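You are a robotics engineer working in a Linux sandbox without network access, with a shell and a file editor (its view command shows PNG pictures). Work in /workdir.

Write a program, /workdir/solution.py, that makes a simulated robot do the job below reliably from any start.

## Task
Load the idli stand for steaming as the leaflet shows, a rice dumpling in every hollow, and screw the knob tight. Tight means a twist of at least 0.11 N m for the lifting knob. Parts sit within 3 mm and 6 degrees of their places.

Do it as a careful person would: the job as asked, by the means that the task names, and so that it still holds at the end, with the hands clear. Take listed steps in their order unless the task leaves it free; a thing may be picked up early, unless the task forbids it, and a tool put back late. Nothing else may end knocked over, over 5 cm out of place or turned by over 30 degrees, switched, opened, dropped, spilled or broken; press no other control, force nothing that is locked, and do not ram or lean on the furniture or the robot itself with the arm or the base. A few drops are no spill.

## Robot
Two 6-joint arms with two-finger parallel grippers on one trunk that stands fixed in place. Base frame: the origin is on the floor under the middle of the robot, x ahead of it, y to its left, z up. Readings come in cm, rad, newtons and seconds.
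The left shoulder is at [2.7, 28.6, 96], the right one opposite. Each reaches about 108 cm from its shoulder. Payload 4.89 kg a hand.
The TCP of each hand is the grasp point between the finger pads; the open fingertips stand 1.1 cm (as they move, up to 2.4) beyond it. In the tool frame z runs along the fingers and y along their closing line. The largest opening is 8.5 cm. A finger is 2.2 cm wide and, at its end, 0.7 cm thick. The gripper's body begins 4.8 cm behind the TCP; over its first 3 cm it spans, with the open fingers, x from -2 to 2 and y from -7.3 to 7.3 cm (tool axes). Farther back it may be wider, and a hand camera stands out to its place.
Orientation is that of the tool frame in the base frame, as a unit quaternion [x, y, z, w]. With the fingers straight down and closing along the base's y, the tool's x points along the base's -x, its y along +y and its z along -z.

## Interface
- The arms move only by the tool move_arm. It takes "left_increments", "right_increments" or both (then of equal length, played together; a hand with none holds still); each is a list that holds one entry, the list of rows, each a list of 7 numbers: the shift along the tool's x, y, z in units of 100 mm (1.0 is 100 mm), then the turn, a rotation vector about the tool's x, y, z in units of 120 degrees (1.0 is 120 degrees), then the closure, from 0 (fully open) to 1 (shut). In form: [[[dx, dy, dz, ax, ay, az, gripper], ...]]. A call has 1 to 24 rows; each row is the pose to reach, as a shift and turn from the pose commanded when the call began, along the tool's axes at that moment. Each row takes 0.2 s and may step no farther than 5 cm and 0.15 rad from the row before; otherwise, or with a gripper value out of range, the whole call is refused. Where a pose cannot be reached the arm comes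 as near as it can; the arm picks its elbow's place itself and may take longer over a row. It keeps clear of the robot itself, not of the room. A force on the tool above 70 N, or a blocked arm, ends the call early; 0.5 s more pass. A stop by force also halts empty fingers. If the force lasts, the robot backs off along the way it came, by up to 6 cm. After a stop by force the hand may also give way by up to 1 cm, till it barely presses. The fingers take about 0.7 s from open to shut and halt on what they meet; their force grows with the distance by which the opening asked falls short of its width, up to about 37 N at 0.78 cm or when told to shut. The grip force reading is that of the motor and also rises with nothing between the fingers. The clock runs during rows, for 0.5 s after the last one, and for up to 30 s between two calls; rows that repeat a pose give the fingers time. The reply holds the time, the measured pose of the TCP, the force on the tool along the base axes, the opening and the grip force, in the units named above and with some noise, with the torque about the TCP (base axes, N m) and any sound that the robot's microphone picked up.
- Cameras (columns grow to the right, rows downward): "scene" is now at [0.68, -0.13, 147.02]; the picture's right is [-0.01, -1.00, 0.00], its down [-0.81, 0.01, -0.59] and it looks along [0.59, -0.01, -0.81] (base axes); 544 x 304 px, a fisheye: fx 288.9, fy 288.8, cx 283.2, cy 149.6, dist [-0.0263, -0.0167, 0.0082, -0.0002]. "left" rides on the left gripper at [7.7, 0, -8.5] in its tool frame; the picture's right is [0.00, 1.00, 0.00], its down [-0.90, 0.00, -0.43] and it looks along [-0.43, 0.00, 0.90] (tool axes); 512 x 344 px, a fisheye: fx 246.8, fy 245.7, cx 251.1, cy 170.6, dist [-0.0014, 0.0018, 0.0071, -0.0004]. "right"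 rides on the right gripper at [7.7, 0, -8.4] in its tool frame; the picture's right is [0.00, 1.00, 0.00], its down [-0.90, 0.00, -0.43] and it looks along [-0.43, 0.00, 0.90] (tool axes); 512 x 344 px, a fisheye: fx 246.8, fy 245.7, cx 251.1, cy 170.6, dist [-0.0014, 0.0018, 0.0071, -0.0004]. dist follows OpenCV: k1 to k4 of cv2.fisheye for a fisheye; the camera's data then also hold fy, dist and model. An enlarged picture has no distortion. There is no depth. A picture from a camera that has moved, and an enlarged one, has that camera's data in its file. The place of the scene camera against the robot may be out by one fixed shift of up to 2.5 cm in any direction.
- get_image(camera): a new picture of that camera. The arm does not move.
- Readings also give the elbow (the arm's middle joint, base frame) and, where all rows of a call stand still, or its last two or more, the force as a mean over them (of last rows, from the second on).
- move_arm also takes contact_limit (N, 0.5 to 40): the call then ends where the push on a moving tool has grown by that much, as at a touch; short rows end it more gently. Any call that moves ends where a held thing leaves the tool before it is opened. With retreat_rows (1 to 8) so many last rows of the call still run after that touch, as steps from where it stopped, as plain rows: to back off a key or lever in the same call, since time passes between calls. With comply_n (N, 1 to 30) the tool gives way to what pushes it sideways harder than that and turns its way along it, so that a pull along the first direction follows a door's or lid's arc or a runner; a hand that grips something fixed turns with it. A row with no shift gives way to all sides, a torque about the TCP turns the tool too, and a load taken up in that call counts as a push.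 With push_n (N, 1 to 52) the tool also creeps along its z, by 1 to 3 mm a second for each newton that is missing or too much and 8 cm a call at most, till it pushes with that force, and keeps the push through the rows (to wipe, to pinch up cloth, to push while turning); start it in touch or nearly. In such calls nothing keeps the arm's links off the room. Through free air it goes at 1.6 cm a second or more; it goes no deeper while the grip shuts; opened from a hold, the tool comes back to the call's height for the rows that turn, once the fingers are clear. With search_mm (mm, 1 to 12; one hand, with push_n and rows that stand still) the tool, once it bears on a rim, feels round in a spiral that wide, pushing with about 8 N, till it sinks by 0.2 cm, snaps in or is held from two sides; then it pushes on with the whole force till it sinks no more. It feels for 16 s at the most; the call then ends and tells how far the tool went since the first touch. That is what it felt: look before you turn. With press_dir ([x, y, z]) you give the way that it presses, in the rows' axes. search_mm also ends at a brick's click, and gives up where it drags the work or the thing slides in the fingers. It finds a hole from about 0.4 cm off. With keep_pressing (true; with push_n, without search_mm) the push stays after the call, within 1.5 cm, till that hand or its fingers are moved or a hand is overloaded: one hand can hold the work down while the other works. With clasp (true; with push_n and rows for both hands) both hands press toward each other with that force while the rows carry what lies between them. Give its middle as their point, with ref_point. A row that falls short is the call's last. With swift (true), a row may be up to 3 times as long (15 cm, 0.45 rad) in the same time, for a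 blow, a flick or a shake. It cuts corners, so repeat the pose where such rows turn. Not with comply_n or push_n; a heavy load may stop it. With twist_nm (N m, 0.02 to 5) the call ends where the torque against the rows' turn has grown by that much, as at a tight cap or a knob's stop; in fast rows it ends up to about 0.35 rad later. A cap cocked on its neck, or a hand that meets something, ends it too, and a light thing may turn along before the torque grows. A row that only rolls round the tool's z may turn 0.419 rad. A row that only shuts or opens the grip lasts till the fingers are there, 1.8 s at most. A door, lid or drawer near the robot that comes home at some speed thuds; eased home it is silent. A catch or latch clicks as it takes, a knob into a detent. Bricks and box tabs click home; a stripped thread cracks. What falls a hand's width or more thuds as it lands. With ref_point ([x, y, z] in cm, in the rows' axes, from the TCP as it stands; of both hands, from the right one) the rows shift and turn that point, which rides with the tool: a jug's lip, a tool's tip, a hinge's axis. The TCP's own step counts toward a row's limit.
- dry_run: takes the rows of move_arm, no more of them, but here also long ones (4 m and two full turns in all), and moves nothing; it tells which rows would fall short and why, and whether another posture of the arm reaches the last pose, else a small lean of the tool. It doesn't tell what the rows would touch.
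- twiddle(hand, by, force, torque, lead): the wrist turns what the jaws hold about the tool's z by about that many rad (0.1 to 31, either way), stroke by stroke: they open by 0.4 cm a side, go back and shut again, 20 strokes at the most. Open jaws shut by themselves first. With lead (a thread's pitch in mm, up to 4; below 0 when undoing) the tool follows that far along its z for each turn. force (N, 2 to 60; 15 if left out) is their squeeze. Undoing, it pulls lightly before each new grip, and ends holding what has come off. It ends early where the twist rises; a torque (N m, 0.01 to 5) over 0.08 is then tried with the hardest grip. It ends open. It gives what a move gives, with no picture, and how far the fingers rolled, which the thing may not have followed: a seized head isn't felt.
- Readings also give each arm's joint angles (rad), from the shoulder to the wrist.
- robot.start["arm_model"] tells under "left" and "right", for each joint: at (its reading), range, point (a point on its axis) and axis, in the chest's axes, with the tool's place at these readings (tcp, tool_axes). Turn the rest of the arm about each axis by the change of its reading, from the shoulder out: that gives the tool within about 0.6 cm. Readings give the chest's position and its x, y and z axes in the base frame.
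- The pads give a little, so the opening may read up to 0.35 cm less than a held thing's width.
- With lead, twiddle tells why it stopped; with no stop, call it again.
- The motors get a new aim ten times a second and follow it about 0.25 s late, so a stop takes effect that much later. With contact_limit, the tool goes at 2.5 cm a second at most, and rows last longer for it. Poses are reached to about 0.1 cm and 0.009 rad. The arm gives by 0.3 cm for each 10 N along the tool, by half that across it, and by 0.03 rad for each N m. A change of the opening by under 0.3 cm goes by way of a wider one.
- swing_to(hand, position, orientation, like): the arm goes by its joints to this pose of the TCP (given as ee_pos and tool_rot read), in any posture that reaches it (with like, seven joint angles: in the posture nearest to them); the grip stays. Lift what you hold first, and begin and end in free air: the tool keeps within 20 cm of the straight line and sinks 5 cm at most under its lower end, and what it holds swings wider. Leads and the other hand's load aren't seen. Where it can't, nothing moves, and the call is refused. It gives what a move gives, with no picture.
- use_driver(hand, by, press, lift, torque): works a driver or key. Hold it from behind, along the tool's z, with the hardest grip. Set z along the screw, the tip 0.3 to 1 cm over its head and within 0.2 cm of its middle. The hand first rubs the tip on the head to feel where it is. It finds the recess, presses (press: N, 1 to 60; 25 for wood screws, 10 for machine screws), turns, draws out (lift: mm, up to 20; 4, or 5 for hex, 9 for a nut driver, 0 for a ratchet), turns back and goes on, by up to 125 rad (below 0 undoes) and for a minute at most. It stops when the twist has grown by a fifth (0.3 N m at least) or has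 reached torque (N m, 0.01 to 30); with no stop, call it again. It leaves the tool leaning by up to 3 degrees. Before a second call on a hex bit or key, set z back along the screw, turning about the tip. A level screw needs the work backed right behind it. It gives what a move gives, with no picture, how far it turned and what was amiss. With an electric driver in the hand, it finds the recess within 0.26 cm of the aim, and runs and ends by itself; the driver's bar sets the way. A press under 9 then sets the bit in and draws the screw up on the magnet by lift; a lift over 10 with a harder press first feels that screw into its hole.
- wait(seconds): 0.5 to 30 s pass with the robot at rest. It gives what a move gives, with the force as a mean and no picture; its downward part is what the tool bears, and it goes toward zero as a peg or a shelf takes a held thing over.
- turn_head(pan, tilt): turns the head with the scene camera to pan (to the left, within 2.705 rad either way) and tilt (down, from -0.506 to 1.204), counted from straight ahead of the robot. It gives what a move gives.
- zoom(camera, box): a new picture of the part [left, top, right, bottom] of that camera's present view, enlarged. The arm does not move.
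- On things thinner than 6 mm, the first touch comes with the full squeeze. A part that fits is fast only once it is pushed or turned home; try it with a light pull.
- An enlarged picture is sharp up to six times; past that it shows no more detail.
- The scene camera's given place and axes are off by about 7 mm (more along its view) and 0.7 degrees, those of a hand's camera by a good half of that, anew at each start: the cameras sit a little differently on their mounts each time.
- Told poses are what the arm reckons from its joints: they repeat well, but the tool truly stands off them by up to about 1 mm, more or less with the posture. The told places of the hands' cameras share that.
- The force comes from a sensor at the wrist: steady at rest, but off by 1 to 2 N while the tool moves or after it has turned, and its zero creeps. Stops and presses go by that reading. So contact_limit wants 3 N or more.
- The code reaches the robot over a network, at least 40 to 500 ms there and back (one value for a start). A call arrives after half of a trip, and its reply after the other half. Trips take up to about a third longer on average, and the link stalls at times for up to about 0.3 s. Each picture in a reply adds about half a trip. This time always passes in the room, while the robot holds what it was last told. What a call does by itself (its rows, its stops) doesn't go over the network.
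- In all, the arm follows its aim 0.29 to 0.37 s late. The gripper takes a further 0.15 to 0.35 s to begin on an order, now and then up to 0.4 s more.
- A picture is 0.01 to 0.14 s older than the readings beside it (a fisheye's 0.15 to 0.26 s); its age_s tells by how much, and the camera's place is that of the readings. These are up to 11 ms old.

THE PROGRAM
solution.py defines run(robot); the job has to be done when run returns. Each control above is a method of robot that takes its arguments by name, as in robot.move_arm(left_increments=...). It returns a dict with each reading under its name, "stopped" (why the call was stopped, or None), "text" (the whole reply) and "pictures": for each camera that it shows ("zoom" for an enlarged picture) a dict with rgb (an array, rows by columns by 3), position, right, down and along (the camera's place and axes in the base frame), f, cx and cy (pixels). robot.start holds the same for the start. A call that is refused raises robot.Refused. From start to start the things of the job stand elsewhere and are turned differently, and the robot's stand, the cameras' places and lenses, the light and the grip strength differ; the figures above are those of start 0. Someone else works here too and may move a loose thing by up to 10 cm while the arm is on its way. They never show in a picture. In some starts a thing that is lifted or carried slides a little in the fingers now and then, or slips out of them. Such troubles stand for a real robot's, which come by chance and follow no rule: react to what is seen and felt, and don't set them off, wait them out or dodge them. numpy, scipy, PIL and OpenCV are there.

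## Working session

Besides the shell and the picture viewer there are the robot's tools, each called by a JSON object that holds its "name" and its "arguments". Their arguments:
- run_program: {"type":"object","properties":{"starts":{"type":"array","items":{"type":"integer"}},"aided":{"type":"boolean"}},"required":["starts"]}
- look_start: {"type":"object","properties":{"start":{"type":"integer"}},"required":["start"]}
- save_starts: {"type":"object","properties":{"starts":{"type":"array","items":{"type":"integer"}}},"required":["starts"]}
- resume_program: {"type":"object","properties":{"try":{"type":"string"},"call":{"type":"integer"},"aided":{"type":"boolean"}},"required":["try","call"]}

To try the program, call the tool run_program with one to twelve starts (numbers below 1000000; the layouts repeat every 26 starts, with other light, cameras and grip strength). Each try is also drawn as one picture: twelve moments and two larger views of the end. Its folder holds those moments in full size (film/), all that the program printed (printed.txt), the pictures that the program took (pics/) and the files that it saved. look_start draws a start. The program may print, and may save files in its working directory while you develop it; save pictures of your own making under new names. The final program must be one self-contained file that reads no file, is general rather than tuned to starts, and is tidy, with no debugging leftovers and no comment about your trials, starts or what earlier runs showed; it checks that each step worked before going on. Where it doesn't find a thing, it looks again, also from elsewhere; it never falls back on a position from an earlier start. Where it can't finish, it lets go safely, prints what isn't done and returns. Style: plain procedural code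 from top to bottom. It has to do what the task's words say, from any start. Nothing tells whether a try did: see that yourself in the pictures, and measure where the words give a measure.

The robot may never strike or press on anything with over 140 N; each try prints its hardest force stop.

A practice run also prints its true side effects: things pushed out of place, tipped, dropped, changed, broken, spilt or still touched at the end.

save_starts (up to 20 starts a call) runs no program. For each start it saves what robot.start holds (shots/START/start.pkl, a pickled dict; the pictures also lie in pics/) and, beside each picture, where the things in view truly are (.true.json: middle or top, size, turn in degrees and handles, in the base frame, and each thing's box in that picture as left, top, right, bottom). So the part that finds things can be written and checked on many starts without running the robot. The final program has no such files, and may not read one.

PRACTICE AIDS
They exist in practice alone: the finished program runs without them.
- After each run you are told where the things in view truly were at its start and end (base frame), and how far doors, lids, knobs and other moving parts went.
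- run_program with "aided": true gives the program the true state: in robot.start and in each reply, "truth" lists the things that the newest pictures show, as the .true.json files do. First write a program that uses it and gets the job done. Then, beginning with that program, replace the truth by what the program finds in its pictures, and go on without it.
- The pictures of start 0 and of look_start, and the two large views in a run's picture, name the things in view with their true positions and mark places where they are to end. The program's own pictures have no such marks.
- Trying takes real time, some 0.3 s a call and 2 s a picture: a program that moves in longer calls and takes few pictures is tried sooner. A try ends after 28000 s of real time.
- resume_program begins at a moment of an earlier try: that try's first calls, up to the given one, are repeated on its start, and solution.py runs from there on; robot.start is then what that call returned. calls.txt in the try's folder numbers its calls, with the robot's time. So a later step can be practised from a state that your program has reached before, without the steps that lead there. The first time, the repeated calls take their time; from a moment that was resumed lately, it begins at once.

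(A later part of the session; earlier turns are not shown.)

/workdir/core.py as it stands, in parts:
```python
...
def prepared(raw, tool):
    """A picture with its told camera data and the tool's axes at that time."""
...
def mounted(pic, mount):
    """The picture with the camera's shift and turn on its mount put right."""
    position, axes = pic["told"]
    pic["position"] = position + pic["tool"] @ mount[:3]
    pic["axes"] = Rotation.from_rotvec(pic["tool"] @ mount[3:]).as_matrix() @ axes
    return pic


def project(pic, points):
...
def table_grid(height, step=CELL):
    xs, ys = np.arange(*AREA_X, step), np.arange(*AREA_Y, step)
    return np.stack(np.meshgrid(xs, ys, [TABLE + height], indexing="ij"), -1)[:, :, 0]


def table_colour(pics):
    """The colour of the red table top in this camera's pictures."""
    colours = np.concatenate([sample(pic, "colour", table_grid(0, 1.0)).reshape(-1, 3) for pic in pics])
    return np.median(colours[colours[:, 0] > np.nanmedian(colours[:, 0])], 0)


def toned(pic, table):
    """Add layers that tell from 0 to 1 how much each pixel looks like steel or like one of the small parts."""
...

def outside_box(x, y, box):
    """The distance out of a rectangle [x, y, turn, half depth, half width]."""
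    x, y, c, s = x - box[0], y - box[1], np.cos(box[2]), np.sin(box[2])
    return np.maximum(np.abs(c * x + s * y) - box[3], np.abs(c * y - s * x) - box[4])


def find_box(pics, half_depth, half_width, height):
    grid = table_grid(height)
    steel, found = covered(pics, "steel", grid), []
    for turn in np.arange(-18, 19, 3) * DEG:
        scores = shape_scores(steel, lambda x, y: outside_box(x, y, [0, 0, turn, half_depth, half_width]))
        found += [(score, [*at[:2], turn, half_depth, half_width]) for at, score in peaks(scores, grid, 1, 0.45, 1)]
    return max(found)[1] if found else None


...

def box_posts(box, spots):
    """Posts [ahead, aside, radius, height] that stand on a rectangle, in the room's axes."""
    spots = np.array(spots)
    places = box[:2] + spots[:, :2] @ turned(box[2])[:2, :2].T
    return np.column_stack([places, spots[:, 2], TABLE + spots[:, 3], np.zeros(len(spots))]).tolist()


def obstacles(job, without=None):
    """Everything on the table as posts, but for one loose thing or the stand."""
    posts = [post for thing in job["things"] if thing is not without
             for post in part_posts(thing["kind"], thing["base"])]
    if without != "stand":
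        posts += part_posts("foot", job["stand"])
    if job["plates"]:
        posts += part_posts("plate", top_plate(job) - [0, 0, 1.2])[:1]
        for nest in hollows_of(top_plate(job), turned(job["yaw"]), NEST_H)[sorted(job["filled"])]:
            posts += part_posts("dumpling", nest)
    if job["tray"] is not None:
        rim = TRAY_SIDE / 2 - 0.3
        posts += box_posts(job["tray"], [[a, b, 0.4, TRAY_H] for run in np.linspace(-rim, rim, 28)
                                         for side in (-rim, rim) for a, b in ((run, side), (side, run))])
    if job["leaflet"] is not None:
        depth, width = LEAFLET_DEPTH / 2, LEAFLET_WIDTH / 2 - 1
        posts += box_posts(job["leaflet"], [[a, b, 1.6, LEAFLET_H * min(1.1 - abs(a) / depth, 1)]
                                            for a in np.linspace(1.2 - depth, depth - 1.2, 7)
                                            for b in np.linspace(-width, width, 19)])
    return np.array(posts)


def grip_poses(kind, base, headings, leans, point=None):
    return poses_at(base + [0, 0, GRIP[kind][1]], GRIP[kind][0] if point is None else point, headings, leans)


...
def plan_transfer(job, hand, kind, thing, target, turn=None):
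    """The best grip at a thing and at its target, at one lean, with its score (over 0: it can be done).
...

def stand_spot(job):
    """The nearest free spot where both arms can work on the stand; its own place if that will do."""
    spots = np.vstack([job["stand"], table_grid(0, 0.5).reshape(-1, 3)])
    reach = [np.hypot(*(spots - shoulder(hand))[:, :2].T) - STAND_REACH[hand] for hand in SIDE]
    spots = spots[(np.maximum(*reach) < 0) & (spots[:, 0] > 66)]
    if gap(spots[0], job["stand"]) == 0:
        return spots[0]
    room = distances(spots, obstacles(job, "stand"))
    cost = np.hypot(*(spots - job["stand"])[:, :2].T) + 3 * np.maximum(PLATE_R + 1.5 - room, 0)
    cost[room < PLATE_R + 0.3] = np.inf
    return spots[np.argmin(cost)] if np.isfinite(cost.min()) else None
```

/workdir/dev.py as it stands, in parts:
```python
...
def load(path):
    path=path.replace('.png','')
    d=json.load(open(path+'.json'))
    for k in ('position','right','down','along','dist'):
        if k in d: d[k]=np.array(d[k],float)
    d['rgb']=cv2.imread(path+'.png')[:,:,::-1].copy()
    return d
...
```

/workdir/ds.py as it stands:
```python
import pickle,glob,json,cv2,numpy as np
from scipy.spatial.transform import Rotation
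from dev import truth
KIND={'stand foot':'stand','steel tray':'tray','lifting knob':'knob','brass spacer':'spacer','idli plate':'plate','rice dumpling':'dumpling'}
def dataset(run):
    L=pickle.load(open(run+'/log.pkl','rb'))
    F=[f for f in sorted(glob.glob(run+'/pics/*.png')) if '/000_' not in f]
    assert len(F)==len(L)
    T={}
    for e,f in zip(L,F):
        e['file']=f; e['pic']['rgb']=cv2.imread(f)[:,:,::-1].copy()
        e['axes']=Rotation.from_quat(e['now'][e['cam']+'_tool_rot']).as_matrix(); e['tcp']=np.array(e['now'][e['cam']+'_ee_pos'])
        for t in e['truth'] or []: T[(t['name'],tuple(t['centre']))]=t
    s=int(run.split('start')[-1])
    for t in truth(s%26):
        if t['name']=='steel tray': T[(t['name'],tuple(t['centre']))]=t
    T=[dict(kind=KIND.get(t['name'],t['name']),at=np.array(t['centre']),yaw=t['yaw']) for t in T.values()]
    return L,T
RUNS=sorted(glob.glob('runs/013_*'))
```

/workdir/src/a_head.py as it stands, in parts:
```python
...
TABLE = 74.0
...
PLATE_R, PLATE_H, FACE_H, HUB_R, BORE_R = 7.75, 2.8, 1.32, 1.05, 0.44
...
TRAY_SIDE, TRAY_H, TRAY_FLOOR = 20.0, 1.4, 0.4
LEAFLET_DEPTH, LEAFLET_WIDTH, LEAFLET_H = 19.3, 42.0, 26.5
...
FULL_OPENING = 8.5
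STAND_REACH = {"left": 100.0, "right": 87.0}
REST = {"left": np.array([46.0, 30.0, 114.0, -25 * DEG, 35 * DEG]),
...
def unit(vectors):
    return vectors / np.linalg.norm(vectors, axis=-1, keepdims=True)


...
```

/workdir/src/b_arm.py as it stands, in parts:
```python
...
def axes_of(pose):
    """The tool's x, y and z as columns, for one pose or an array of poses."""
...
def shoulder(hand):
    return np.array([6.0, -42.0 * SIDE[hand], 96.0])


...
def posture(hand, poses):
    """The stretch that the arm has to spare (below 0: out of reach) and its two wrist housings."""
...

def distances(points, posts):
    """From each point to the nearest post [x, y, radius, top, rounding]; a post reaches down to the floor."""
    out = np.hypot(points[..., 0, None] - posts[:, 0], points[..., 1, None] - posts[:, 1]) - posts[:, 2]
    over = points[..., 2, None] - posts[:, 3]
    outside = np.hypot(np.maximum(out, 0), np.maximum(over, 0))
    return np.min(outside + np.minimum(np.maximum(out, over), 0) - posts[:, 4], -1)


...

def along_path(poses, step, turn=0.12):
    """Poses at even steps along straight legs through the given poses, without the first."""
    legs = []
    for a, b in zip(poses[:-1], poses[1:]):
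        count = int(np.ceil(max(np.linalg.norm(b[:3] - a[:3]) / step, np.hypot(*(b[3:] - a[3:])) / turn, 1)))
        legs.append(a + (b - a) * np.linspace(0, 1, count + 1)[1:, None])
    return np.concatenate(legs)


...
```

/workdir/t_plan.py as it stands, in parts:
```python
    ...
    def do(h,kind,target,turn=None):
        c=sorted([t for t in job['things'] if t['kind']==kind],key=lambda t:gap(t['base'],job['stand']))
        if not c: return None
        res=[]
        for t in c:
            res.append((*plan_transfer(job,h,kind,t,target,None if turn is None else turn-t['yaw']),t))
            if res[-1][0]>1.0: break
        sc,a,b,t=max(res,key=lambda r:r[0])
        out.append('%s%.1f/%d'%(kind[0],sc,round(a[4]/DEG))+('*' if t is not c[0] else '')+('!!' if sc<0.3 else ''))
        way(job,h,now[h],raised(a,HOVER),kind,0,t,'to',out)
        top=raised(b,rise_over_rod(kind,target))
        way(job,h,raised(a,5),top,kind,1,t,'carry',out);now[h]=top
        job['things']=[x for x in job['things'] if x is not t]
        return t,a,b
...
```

View /tmp/m.png

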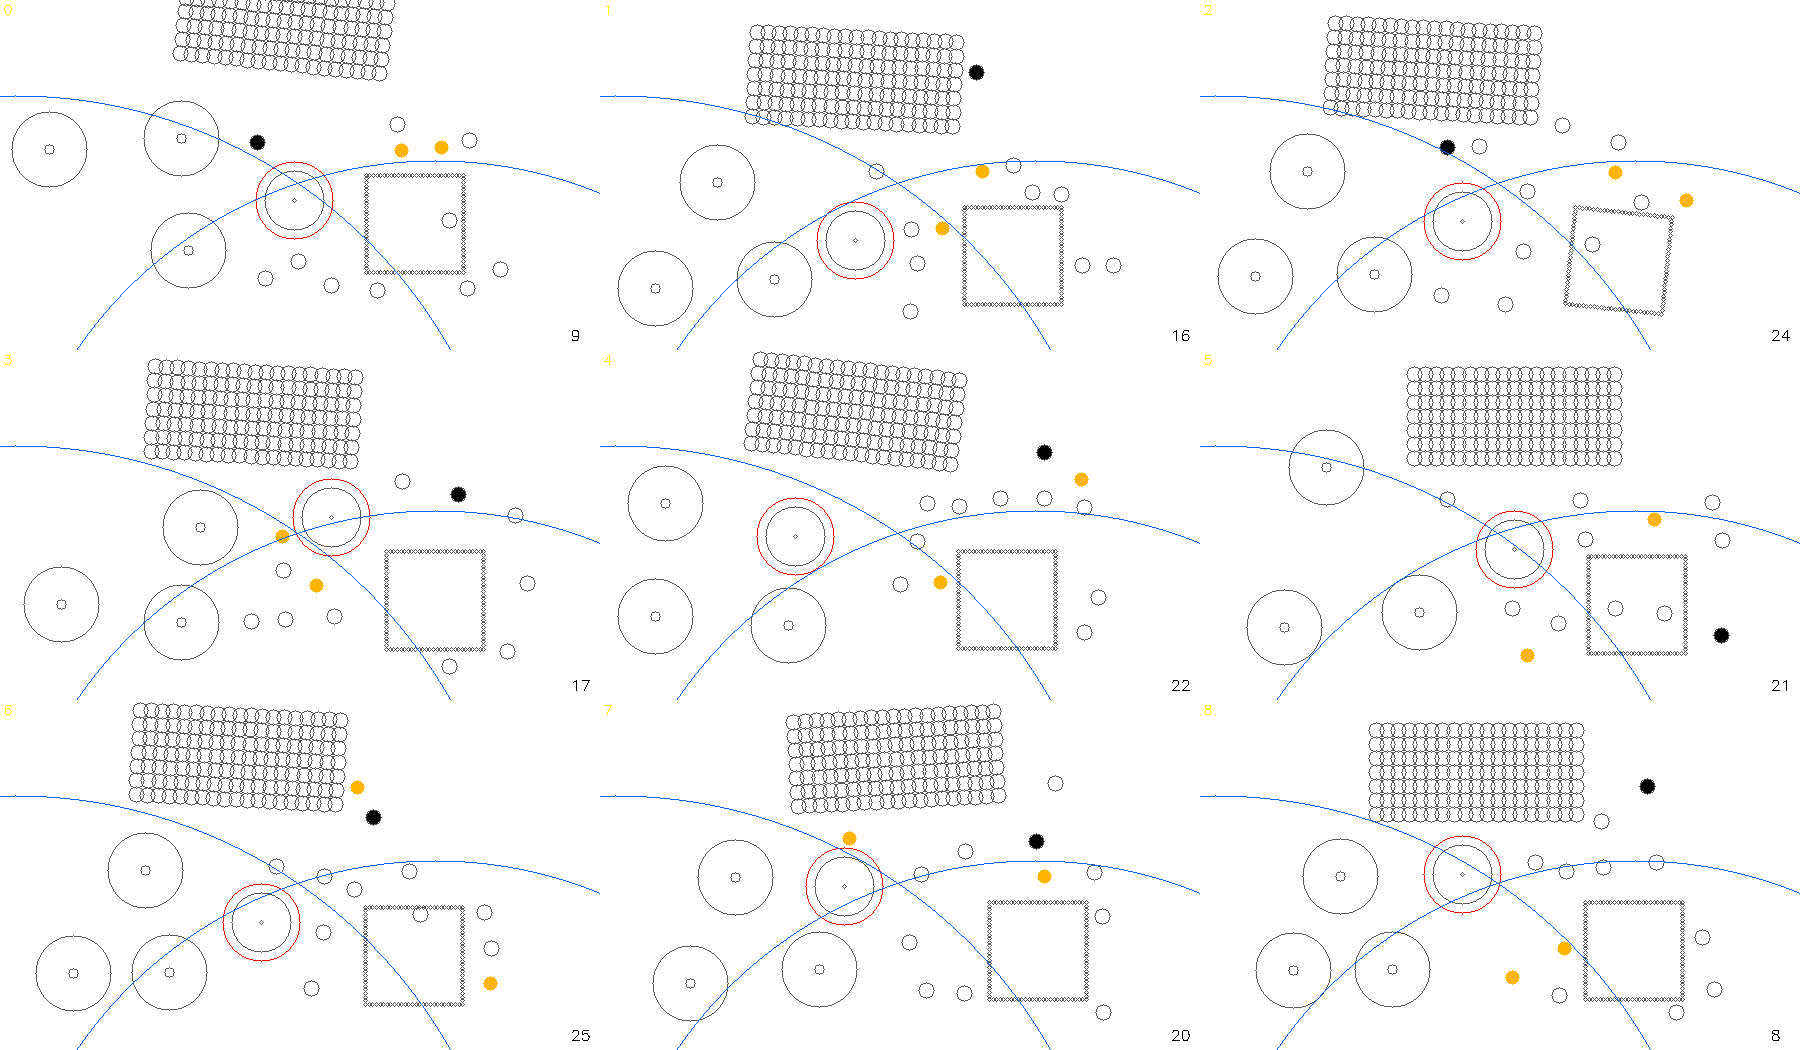

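```bash
cd /workdir && python3 - <<'E'
s=open('src/b_arm.py').read()
a=s.index('def distances(');b=s.index('def along_path')
s=s[:a]+'''def in_box_axes(x, y, box):
    """Distances from the two middle lines of a rectangle [x, y, turn, half depth, half width]."""
    x, y, c, s = x - box[0], y - box[1], np.cos(box[2]), np.sin(box[2])
    return np.abs(c * x + s * y), np.abs(c * y - s * x)


def outside_box(x, y, box):
    ahead, aside = in_box_axes(x, y, box)
    return np.maximum(ahead - box[3], aside - box[4])


def distances(job, points, posts):
    """From each point to the wall, the tray's rim, the leaflet or a post [x, y, radius, top, rounding]."""
    x, y, z = np.moveaxis(points - [0, 0, TABLE], -1, 0)
    least = y - job["wall"]
    for post_x, post_y, radius, top, rounding in posts:
        out, over = np.hypot(x - post_x, y - post_y) - radius, z + TABLE - top
        outside = np.hypot(np.maximum(out, 0), np.maximum(over, 0))
        least = np.minimum(least, outside + np.minimum(np.maximum(out, over), 0) - rounding)
    if job["tray"] is not None:
        least = np.minimum(least, np.hypot(outside_box(x, y, job["tray"]) + 0.3, np.maximum(z - TRAY_H + 0.4, 0)) - 0.4)
    if job["leaflet"] is not None:
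        ahead, aside = in_box_axes(x, y, job["leaflet"])
        slope = unit(np.array([LEAFLET_DEPTH / 2, LEAFLET_H]))
        off_face = ahead * slope[1] - (LEAFLET_H - z) * slope[0]
        past_ridge = np.maximum((z - LEAFLET_H) * slope[1] - ahead * slope[0], 0)
        past_side = np.maximum(aside - LEAFLET_WIDTH / 2, 0)
        least = np.minimum(least, np.sqrt(off_face ** 2 + past_ridge ** 2 + past_side ** 2) - 0.3)
    return least


def clearance(job, hand, poses, balls, posts):
    """The least gap that the hand's balls and the wrist keep, for each pose."""
    _, inner, outer = posture(hand, poses)
    points = poses[:, None, :3] + np.einsum("nij,kj->nki", axes_of(poses), balls[:, :3])
    points = np.concatenate([points, inner[:, None], outer[:, None], (inner + outer)[:, None] / 2], 1)
    radii = np.concatenate([balls[:, 3], [6.0, 7.0, 5.0]])
    behind = np.concatenate([balls[:, 2] < -7, [True] * 3])
    least = np.minimum(distances(job, points, posts), np.where(behind, points[..., 2] - TABLE, 99))
    return np.min(least - radii - 0.3 * behind, 1)


'''+s[b:]
open('src/b_arm.py','w').write(s)
s=open('src/d_find.py').read()
a=s.index('def outside_box(');b=s.index('def find_box')
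s=s[:a]+s[b:]
open('src/d_find.py','w').write(s)
s=open('src/e_plan.py').read()
a=s.index('def box_posts(');b=s.index('def obstacles')
s=s[:a]+s[b:]
a=s.index('    if job["tray"] is not None:');b=s.index('def grip_poses')
s=s[:a]+'    return posts\n\n\n'+s[b:]
s=s.replace("as posts, but for one loose thing or the stand","that is round, as posts, but for one loose thing or the stand")
a=s.index('def stand_spot')
s=s[:a]+'''def stand_spot(job):
    """The nearest free spot where both arms reach the stand and one can turn the knob; its own place if that will do."""
    spots = np.vstack([job["stand"], table_grid(0, 0.5).reshape(-1, 3)])
    left, right = [np.hypot(*(spots - shoulder(hand))[:, :2].T) for hand in ("left", "right")]
    strain = np.maximum(left - 100, 0) + np.maximum(right - 92, 0)
    usable = (left < 104.5) & (right < 96) & (np.minimum(left, right) < UPRIGHT_REACH) & (spots[:, 0] > 66)
    if usable[0]:
        return spots[0]
    spots, strain = spots[usable], strain[usable]
    room, shift = distances(job, spots, obstacles(job, "stand")), np.hypot(*(spots - job["stand"])[:, :2].T)
    cost = shift + 3 * np.maximum(shift - 4.3, 0) + 1.5 * strain + 3 * np.maximum(PLATE_R + 2.2 - room, 0)
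    cost[room < PLATE_R + 0.3] = np.inf
    return spots[np.argmin(cost)] if np.isfinite(cost.min()) else None
'''
open('src/e_plan.py','w').write(s)
s=open('src/a_head.py').read()
s=s.replace('STAND_REACH = {"left": 100.0, "right": 87.0}','UPRIGHT_REACH = 87.0')
open('src/a_head.py','w').write(s)
s=open('t_plan.py').read()
s=s.replace('''        for t in c:
            res.append((*plan_transfer(job,h,kind,t,target,None if turn is None else turn-t['yaw']),t))
            if res[-1][0]>1.0: break
        sc,a,b,t=max(res,key=lambda r:r[0])
''','''        for t,hh in itertools.product(c,[h,'left' if h=='right' else 'right']):
            res.append((*plan_transfer(job,hh,kind,t,target,None if turn is None else turn-t['yaw']),t,hh))
            if res[-1][0]>1.15: break
        sc,a,b,t,hh=max(res,key=lambda r:r[0])
        if hh!=h: out.append(hh)
        h=hh
''')
open('t_plan.py','w').write(s)
E
python3 build.py; python3 - <<'E'
from core import *
from ds import *
import pickle
LAY=pickle.load(open('lay.pkl','rb'))
L,T=dataset('runs/012_start16');P=[]
from t_cal import cal
c=[t for t in T if t['kind']=='stand'][0]['at']*[1,1,0]+[0,0,74]
for h in('left','right'):
    Q=[mounted(prepared(e['pic'],e['axes']),np.zeros(6)) for e in L if e['cam']==h and e['tag'] in('survey','rest')]
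    c=table_colour(Q);P+=[toned(p,c) for p in Q]
print(find_box(P,9.65,21,0),LAY[16]['leaflet'])
M=pickle.load(open('mounts.pkl','rb'))
for r in RUNS:
    L,T=dataset(r);P=[]
    for h in('left','right'):
        Q=[mounted(prepared(e['pic'],e['axes']),M[r,h][:6]) for e in L if e['cam']==h and e['tag']=='survey']
        c=table_colour(Q);P+=[toned(p,c) for p in Q]
    LAY[int(r[-2:])%26]['leaflet']=find_box(P,9.65,21,0);LAY[int(r[-2:])%26]['tray']=find_box(P,10,10,1)
pickle.dump(LAY,open('lay.pkl','wb'))
E
(python3 t_plan.py $(seq 0 2 25) > /tmp/a.txt &  python3 t_plan.py $(seq 1 2 25) > /tmp/b.txt; wait); sort -n /tmp/a.txt /tmp/b.txt | sed -E 's/[pdsk]1\.[5-7]\/(15|22|27|28|36) /./g'
```

```text
[np.float64(109.79999999999981), np.float64(-4.3999999999987836), np.float64(0.0), 9.65, 21] [np.float64(109.09999999999988), np.float64(-5.95000000000031), np.float64(-0.05235987755982989), 9.65, 21]
0 ...............2s
1 shift 3.2 [-3.1  0.9] ....s1.6/32 ..........1s
2 ...............1s
3 ...............1s
4 ...............2s
5 .............1s
6 .left ..............2s
7 shift 1.7 [-1.7 -0.2] .d1.4/46 ............k1.6/30 1s
8 shift 4.1 [-3.6 -2. ] ..............k1.6/38 2s
9 ..............left k1.5/44 1s
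10 .left d1.5/40 .........d1.6/34 ...2s
11 ...............1s
12 ...............1s
13 ......d1.4/22 .d1.5/46 ......1s
14 .........s1.6/38 ....k1.6/30 1s
15 shift 1.9 [-1.9 -0.1] .d1.4/28 .............1s
16 ..............k1.0/50 NOWAY-to NOWAY-carry 1s
17 shift 3.6 [-3.4 -1.3] p1.6/40 ....p1.6/40 ....p1.6/40 ....1s
18 ...............1s
19 .......d1.4/22 .......1s
20 shift 4.5 [-1.8 -4.1] .d1.4/46 ......d1.6/34 ......1s
21 .d1.2/8 NOWAY-carry .....NOWAY-carry ........1s
22 shift 2.7 [-1.8  2. ] .left .....d1.0/22* .......k1.6/30 1s
23 shift 1.5 [-1.4 -0.5] ...............1s
24 ..............k1.2/50 NOWAY-to NOWAY-carry 1s
25 ....s1.6/44 ..........1s
```

```bash
cd /workdir && python3 - <<'E'
from core import *
from ds import *
for r in RUNS[:1]:
    L,T=dataset(r)
    for e in L:
        if e['tag']=='rest':
            p=mounted(prepared(e['pic'],e['axes']),np.zeros(6))
            for y in (40,18,-25,-22,12,-56,-70):
                print(e['cam'],y,[np.round(project(p,np.array([x,y,75.]))).tolist() for x in(60,80,114)])
E
```

```text
left 40 [[333.0, 24.0], [349.0, 96.0], [359.0, 163.0]]
left 18 [[225.0, 61.0], [264.0, 119.0], [300.0, 176.0]]
left -25 [[98.0, 126.0], [144.0, 159.0], [201.0, 196.0]]
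left -22 [[104.0, 123.0], [150.0, 157.0], [207.0, 195.0]]
left 12 [[200.0, 72.0], [243.0, 125.0], [284.0, 179.0]]
left -56 [[57.0, 154.0], [96.0, 177.0], [151.0, 206.0]]
left -70 [[46.0, 163.0], [82.0, 183.0], [134.0, 209.0]]
right 40 [[484.0, 116.0], [446.0, 150.0], [394.0, 190.0]]
right 18 [[448.0, 99.0], [407.0, 140.0], [356.0, 187.0]]
right -25 [[306.0, 51.0], [279.0, 117.0], [254.0, 179.0]]
right -22 [[320.0, 55.0], [291.0, 118.0], [262.0, 180.0]]
right 12 [[435.0, 93.0], [394.0, 137.0], [344.0, 186.0]]
right -56 [[145.0, 33.0], [155.0, 104.0], [169.0, 171.0]]
right -70 [[83.0, 35.0], [105.0, 102.0], [132.0, 168.0]]
```

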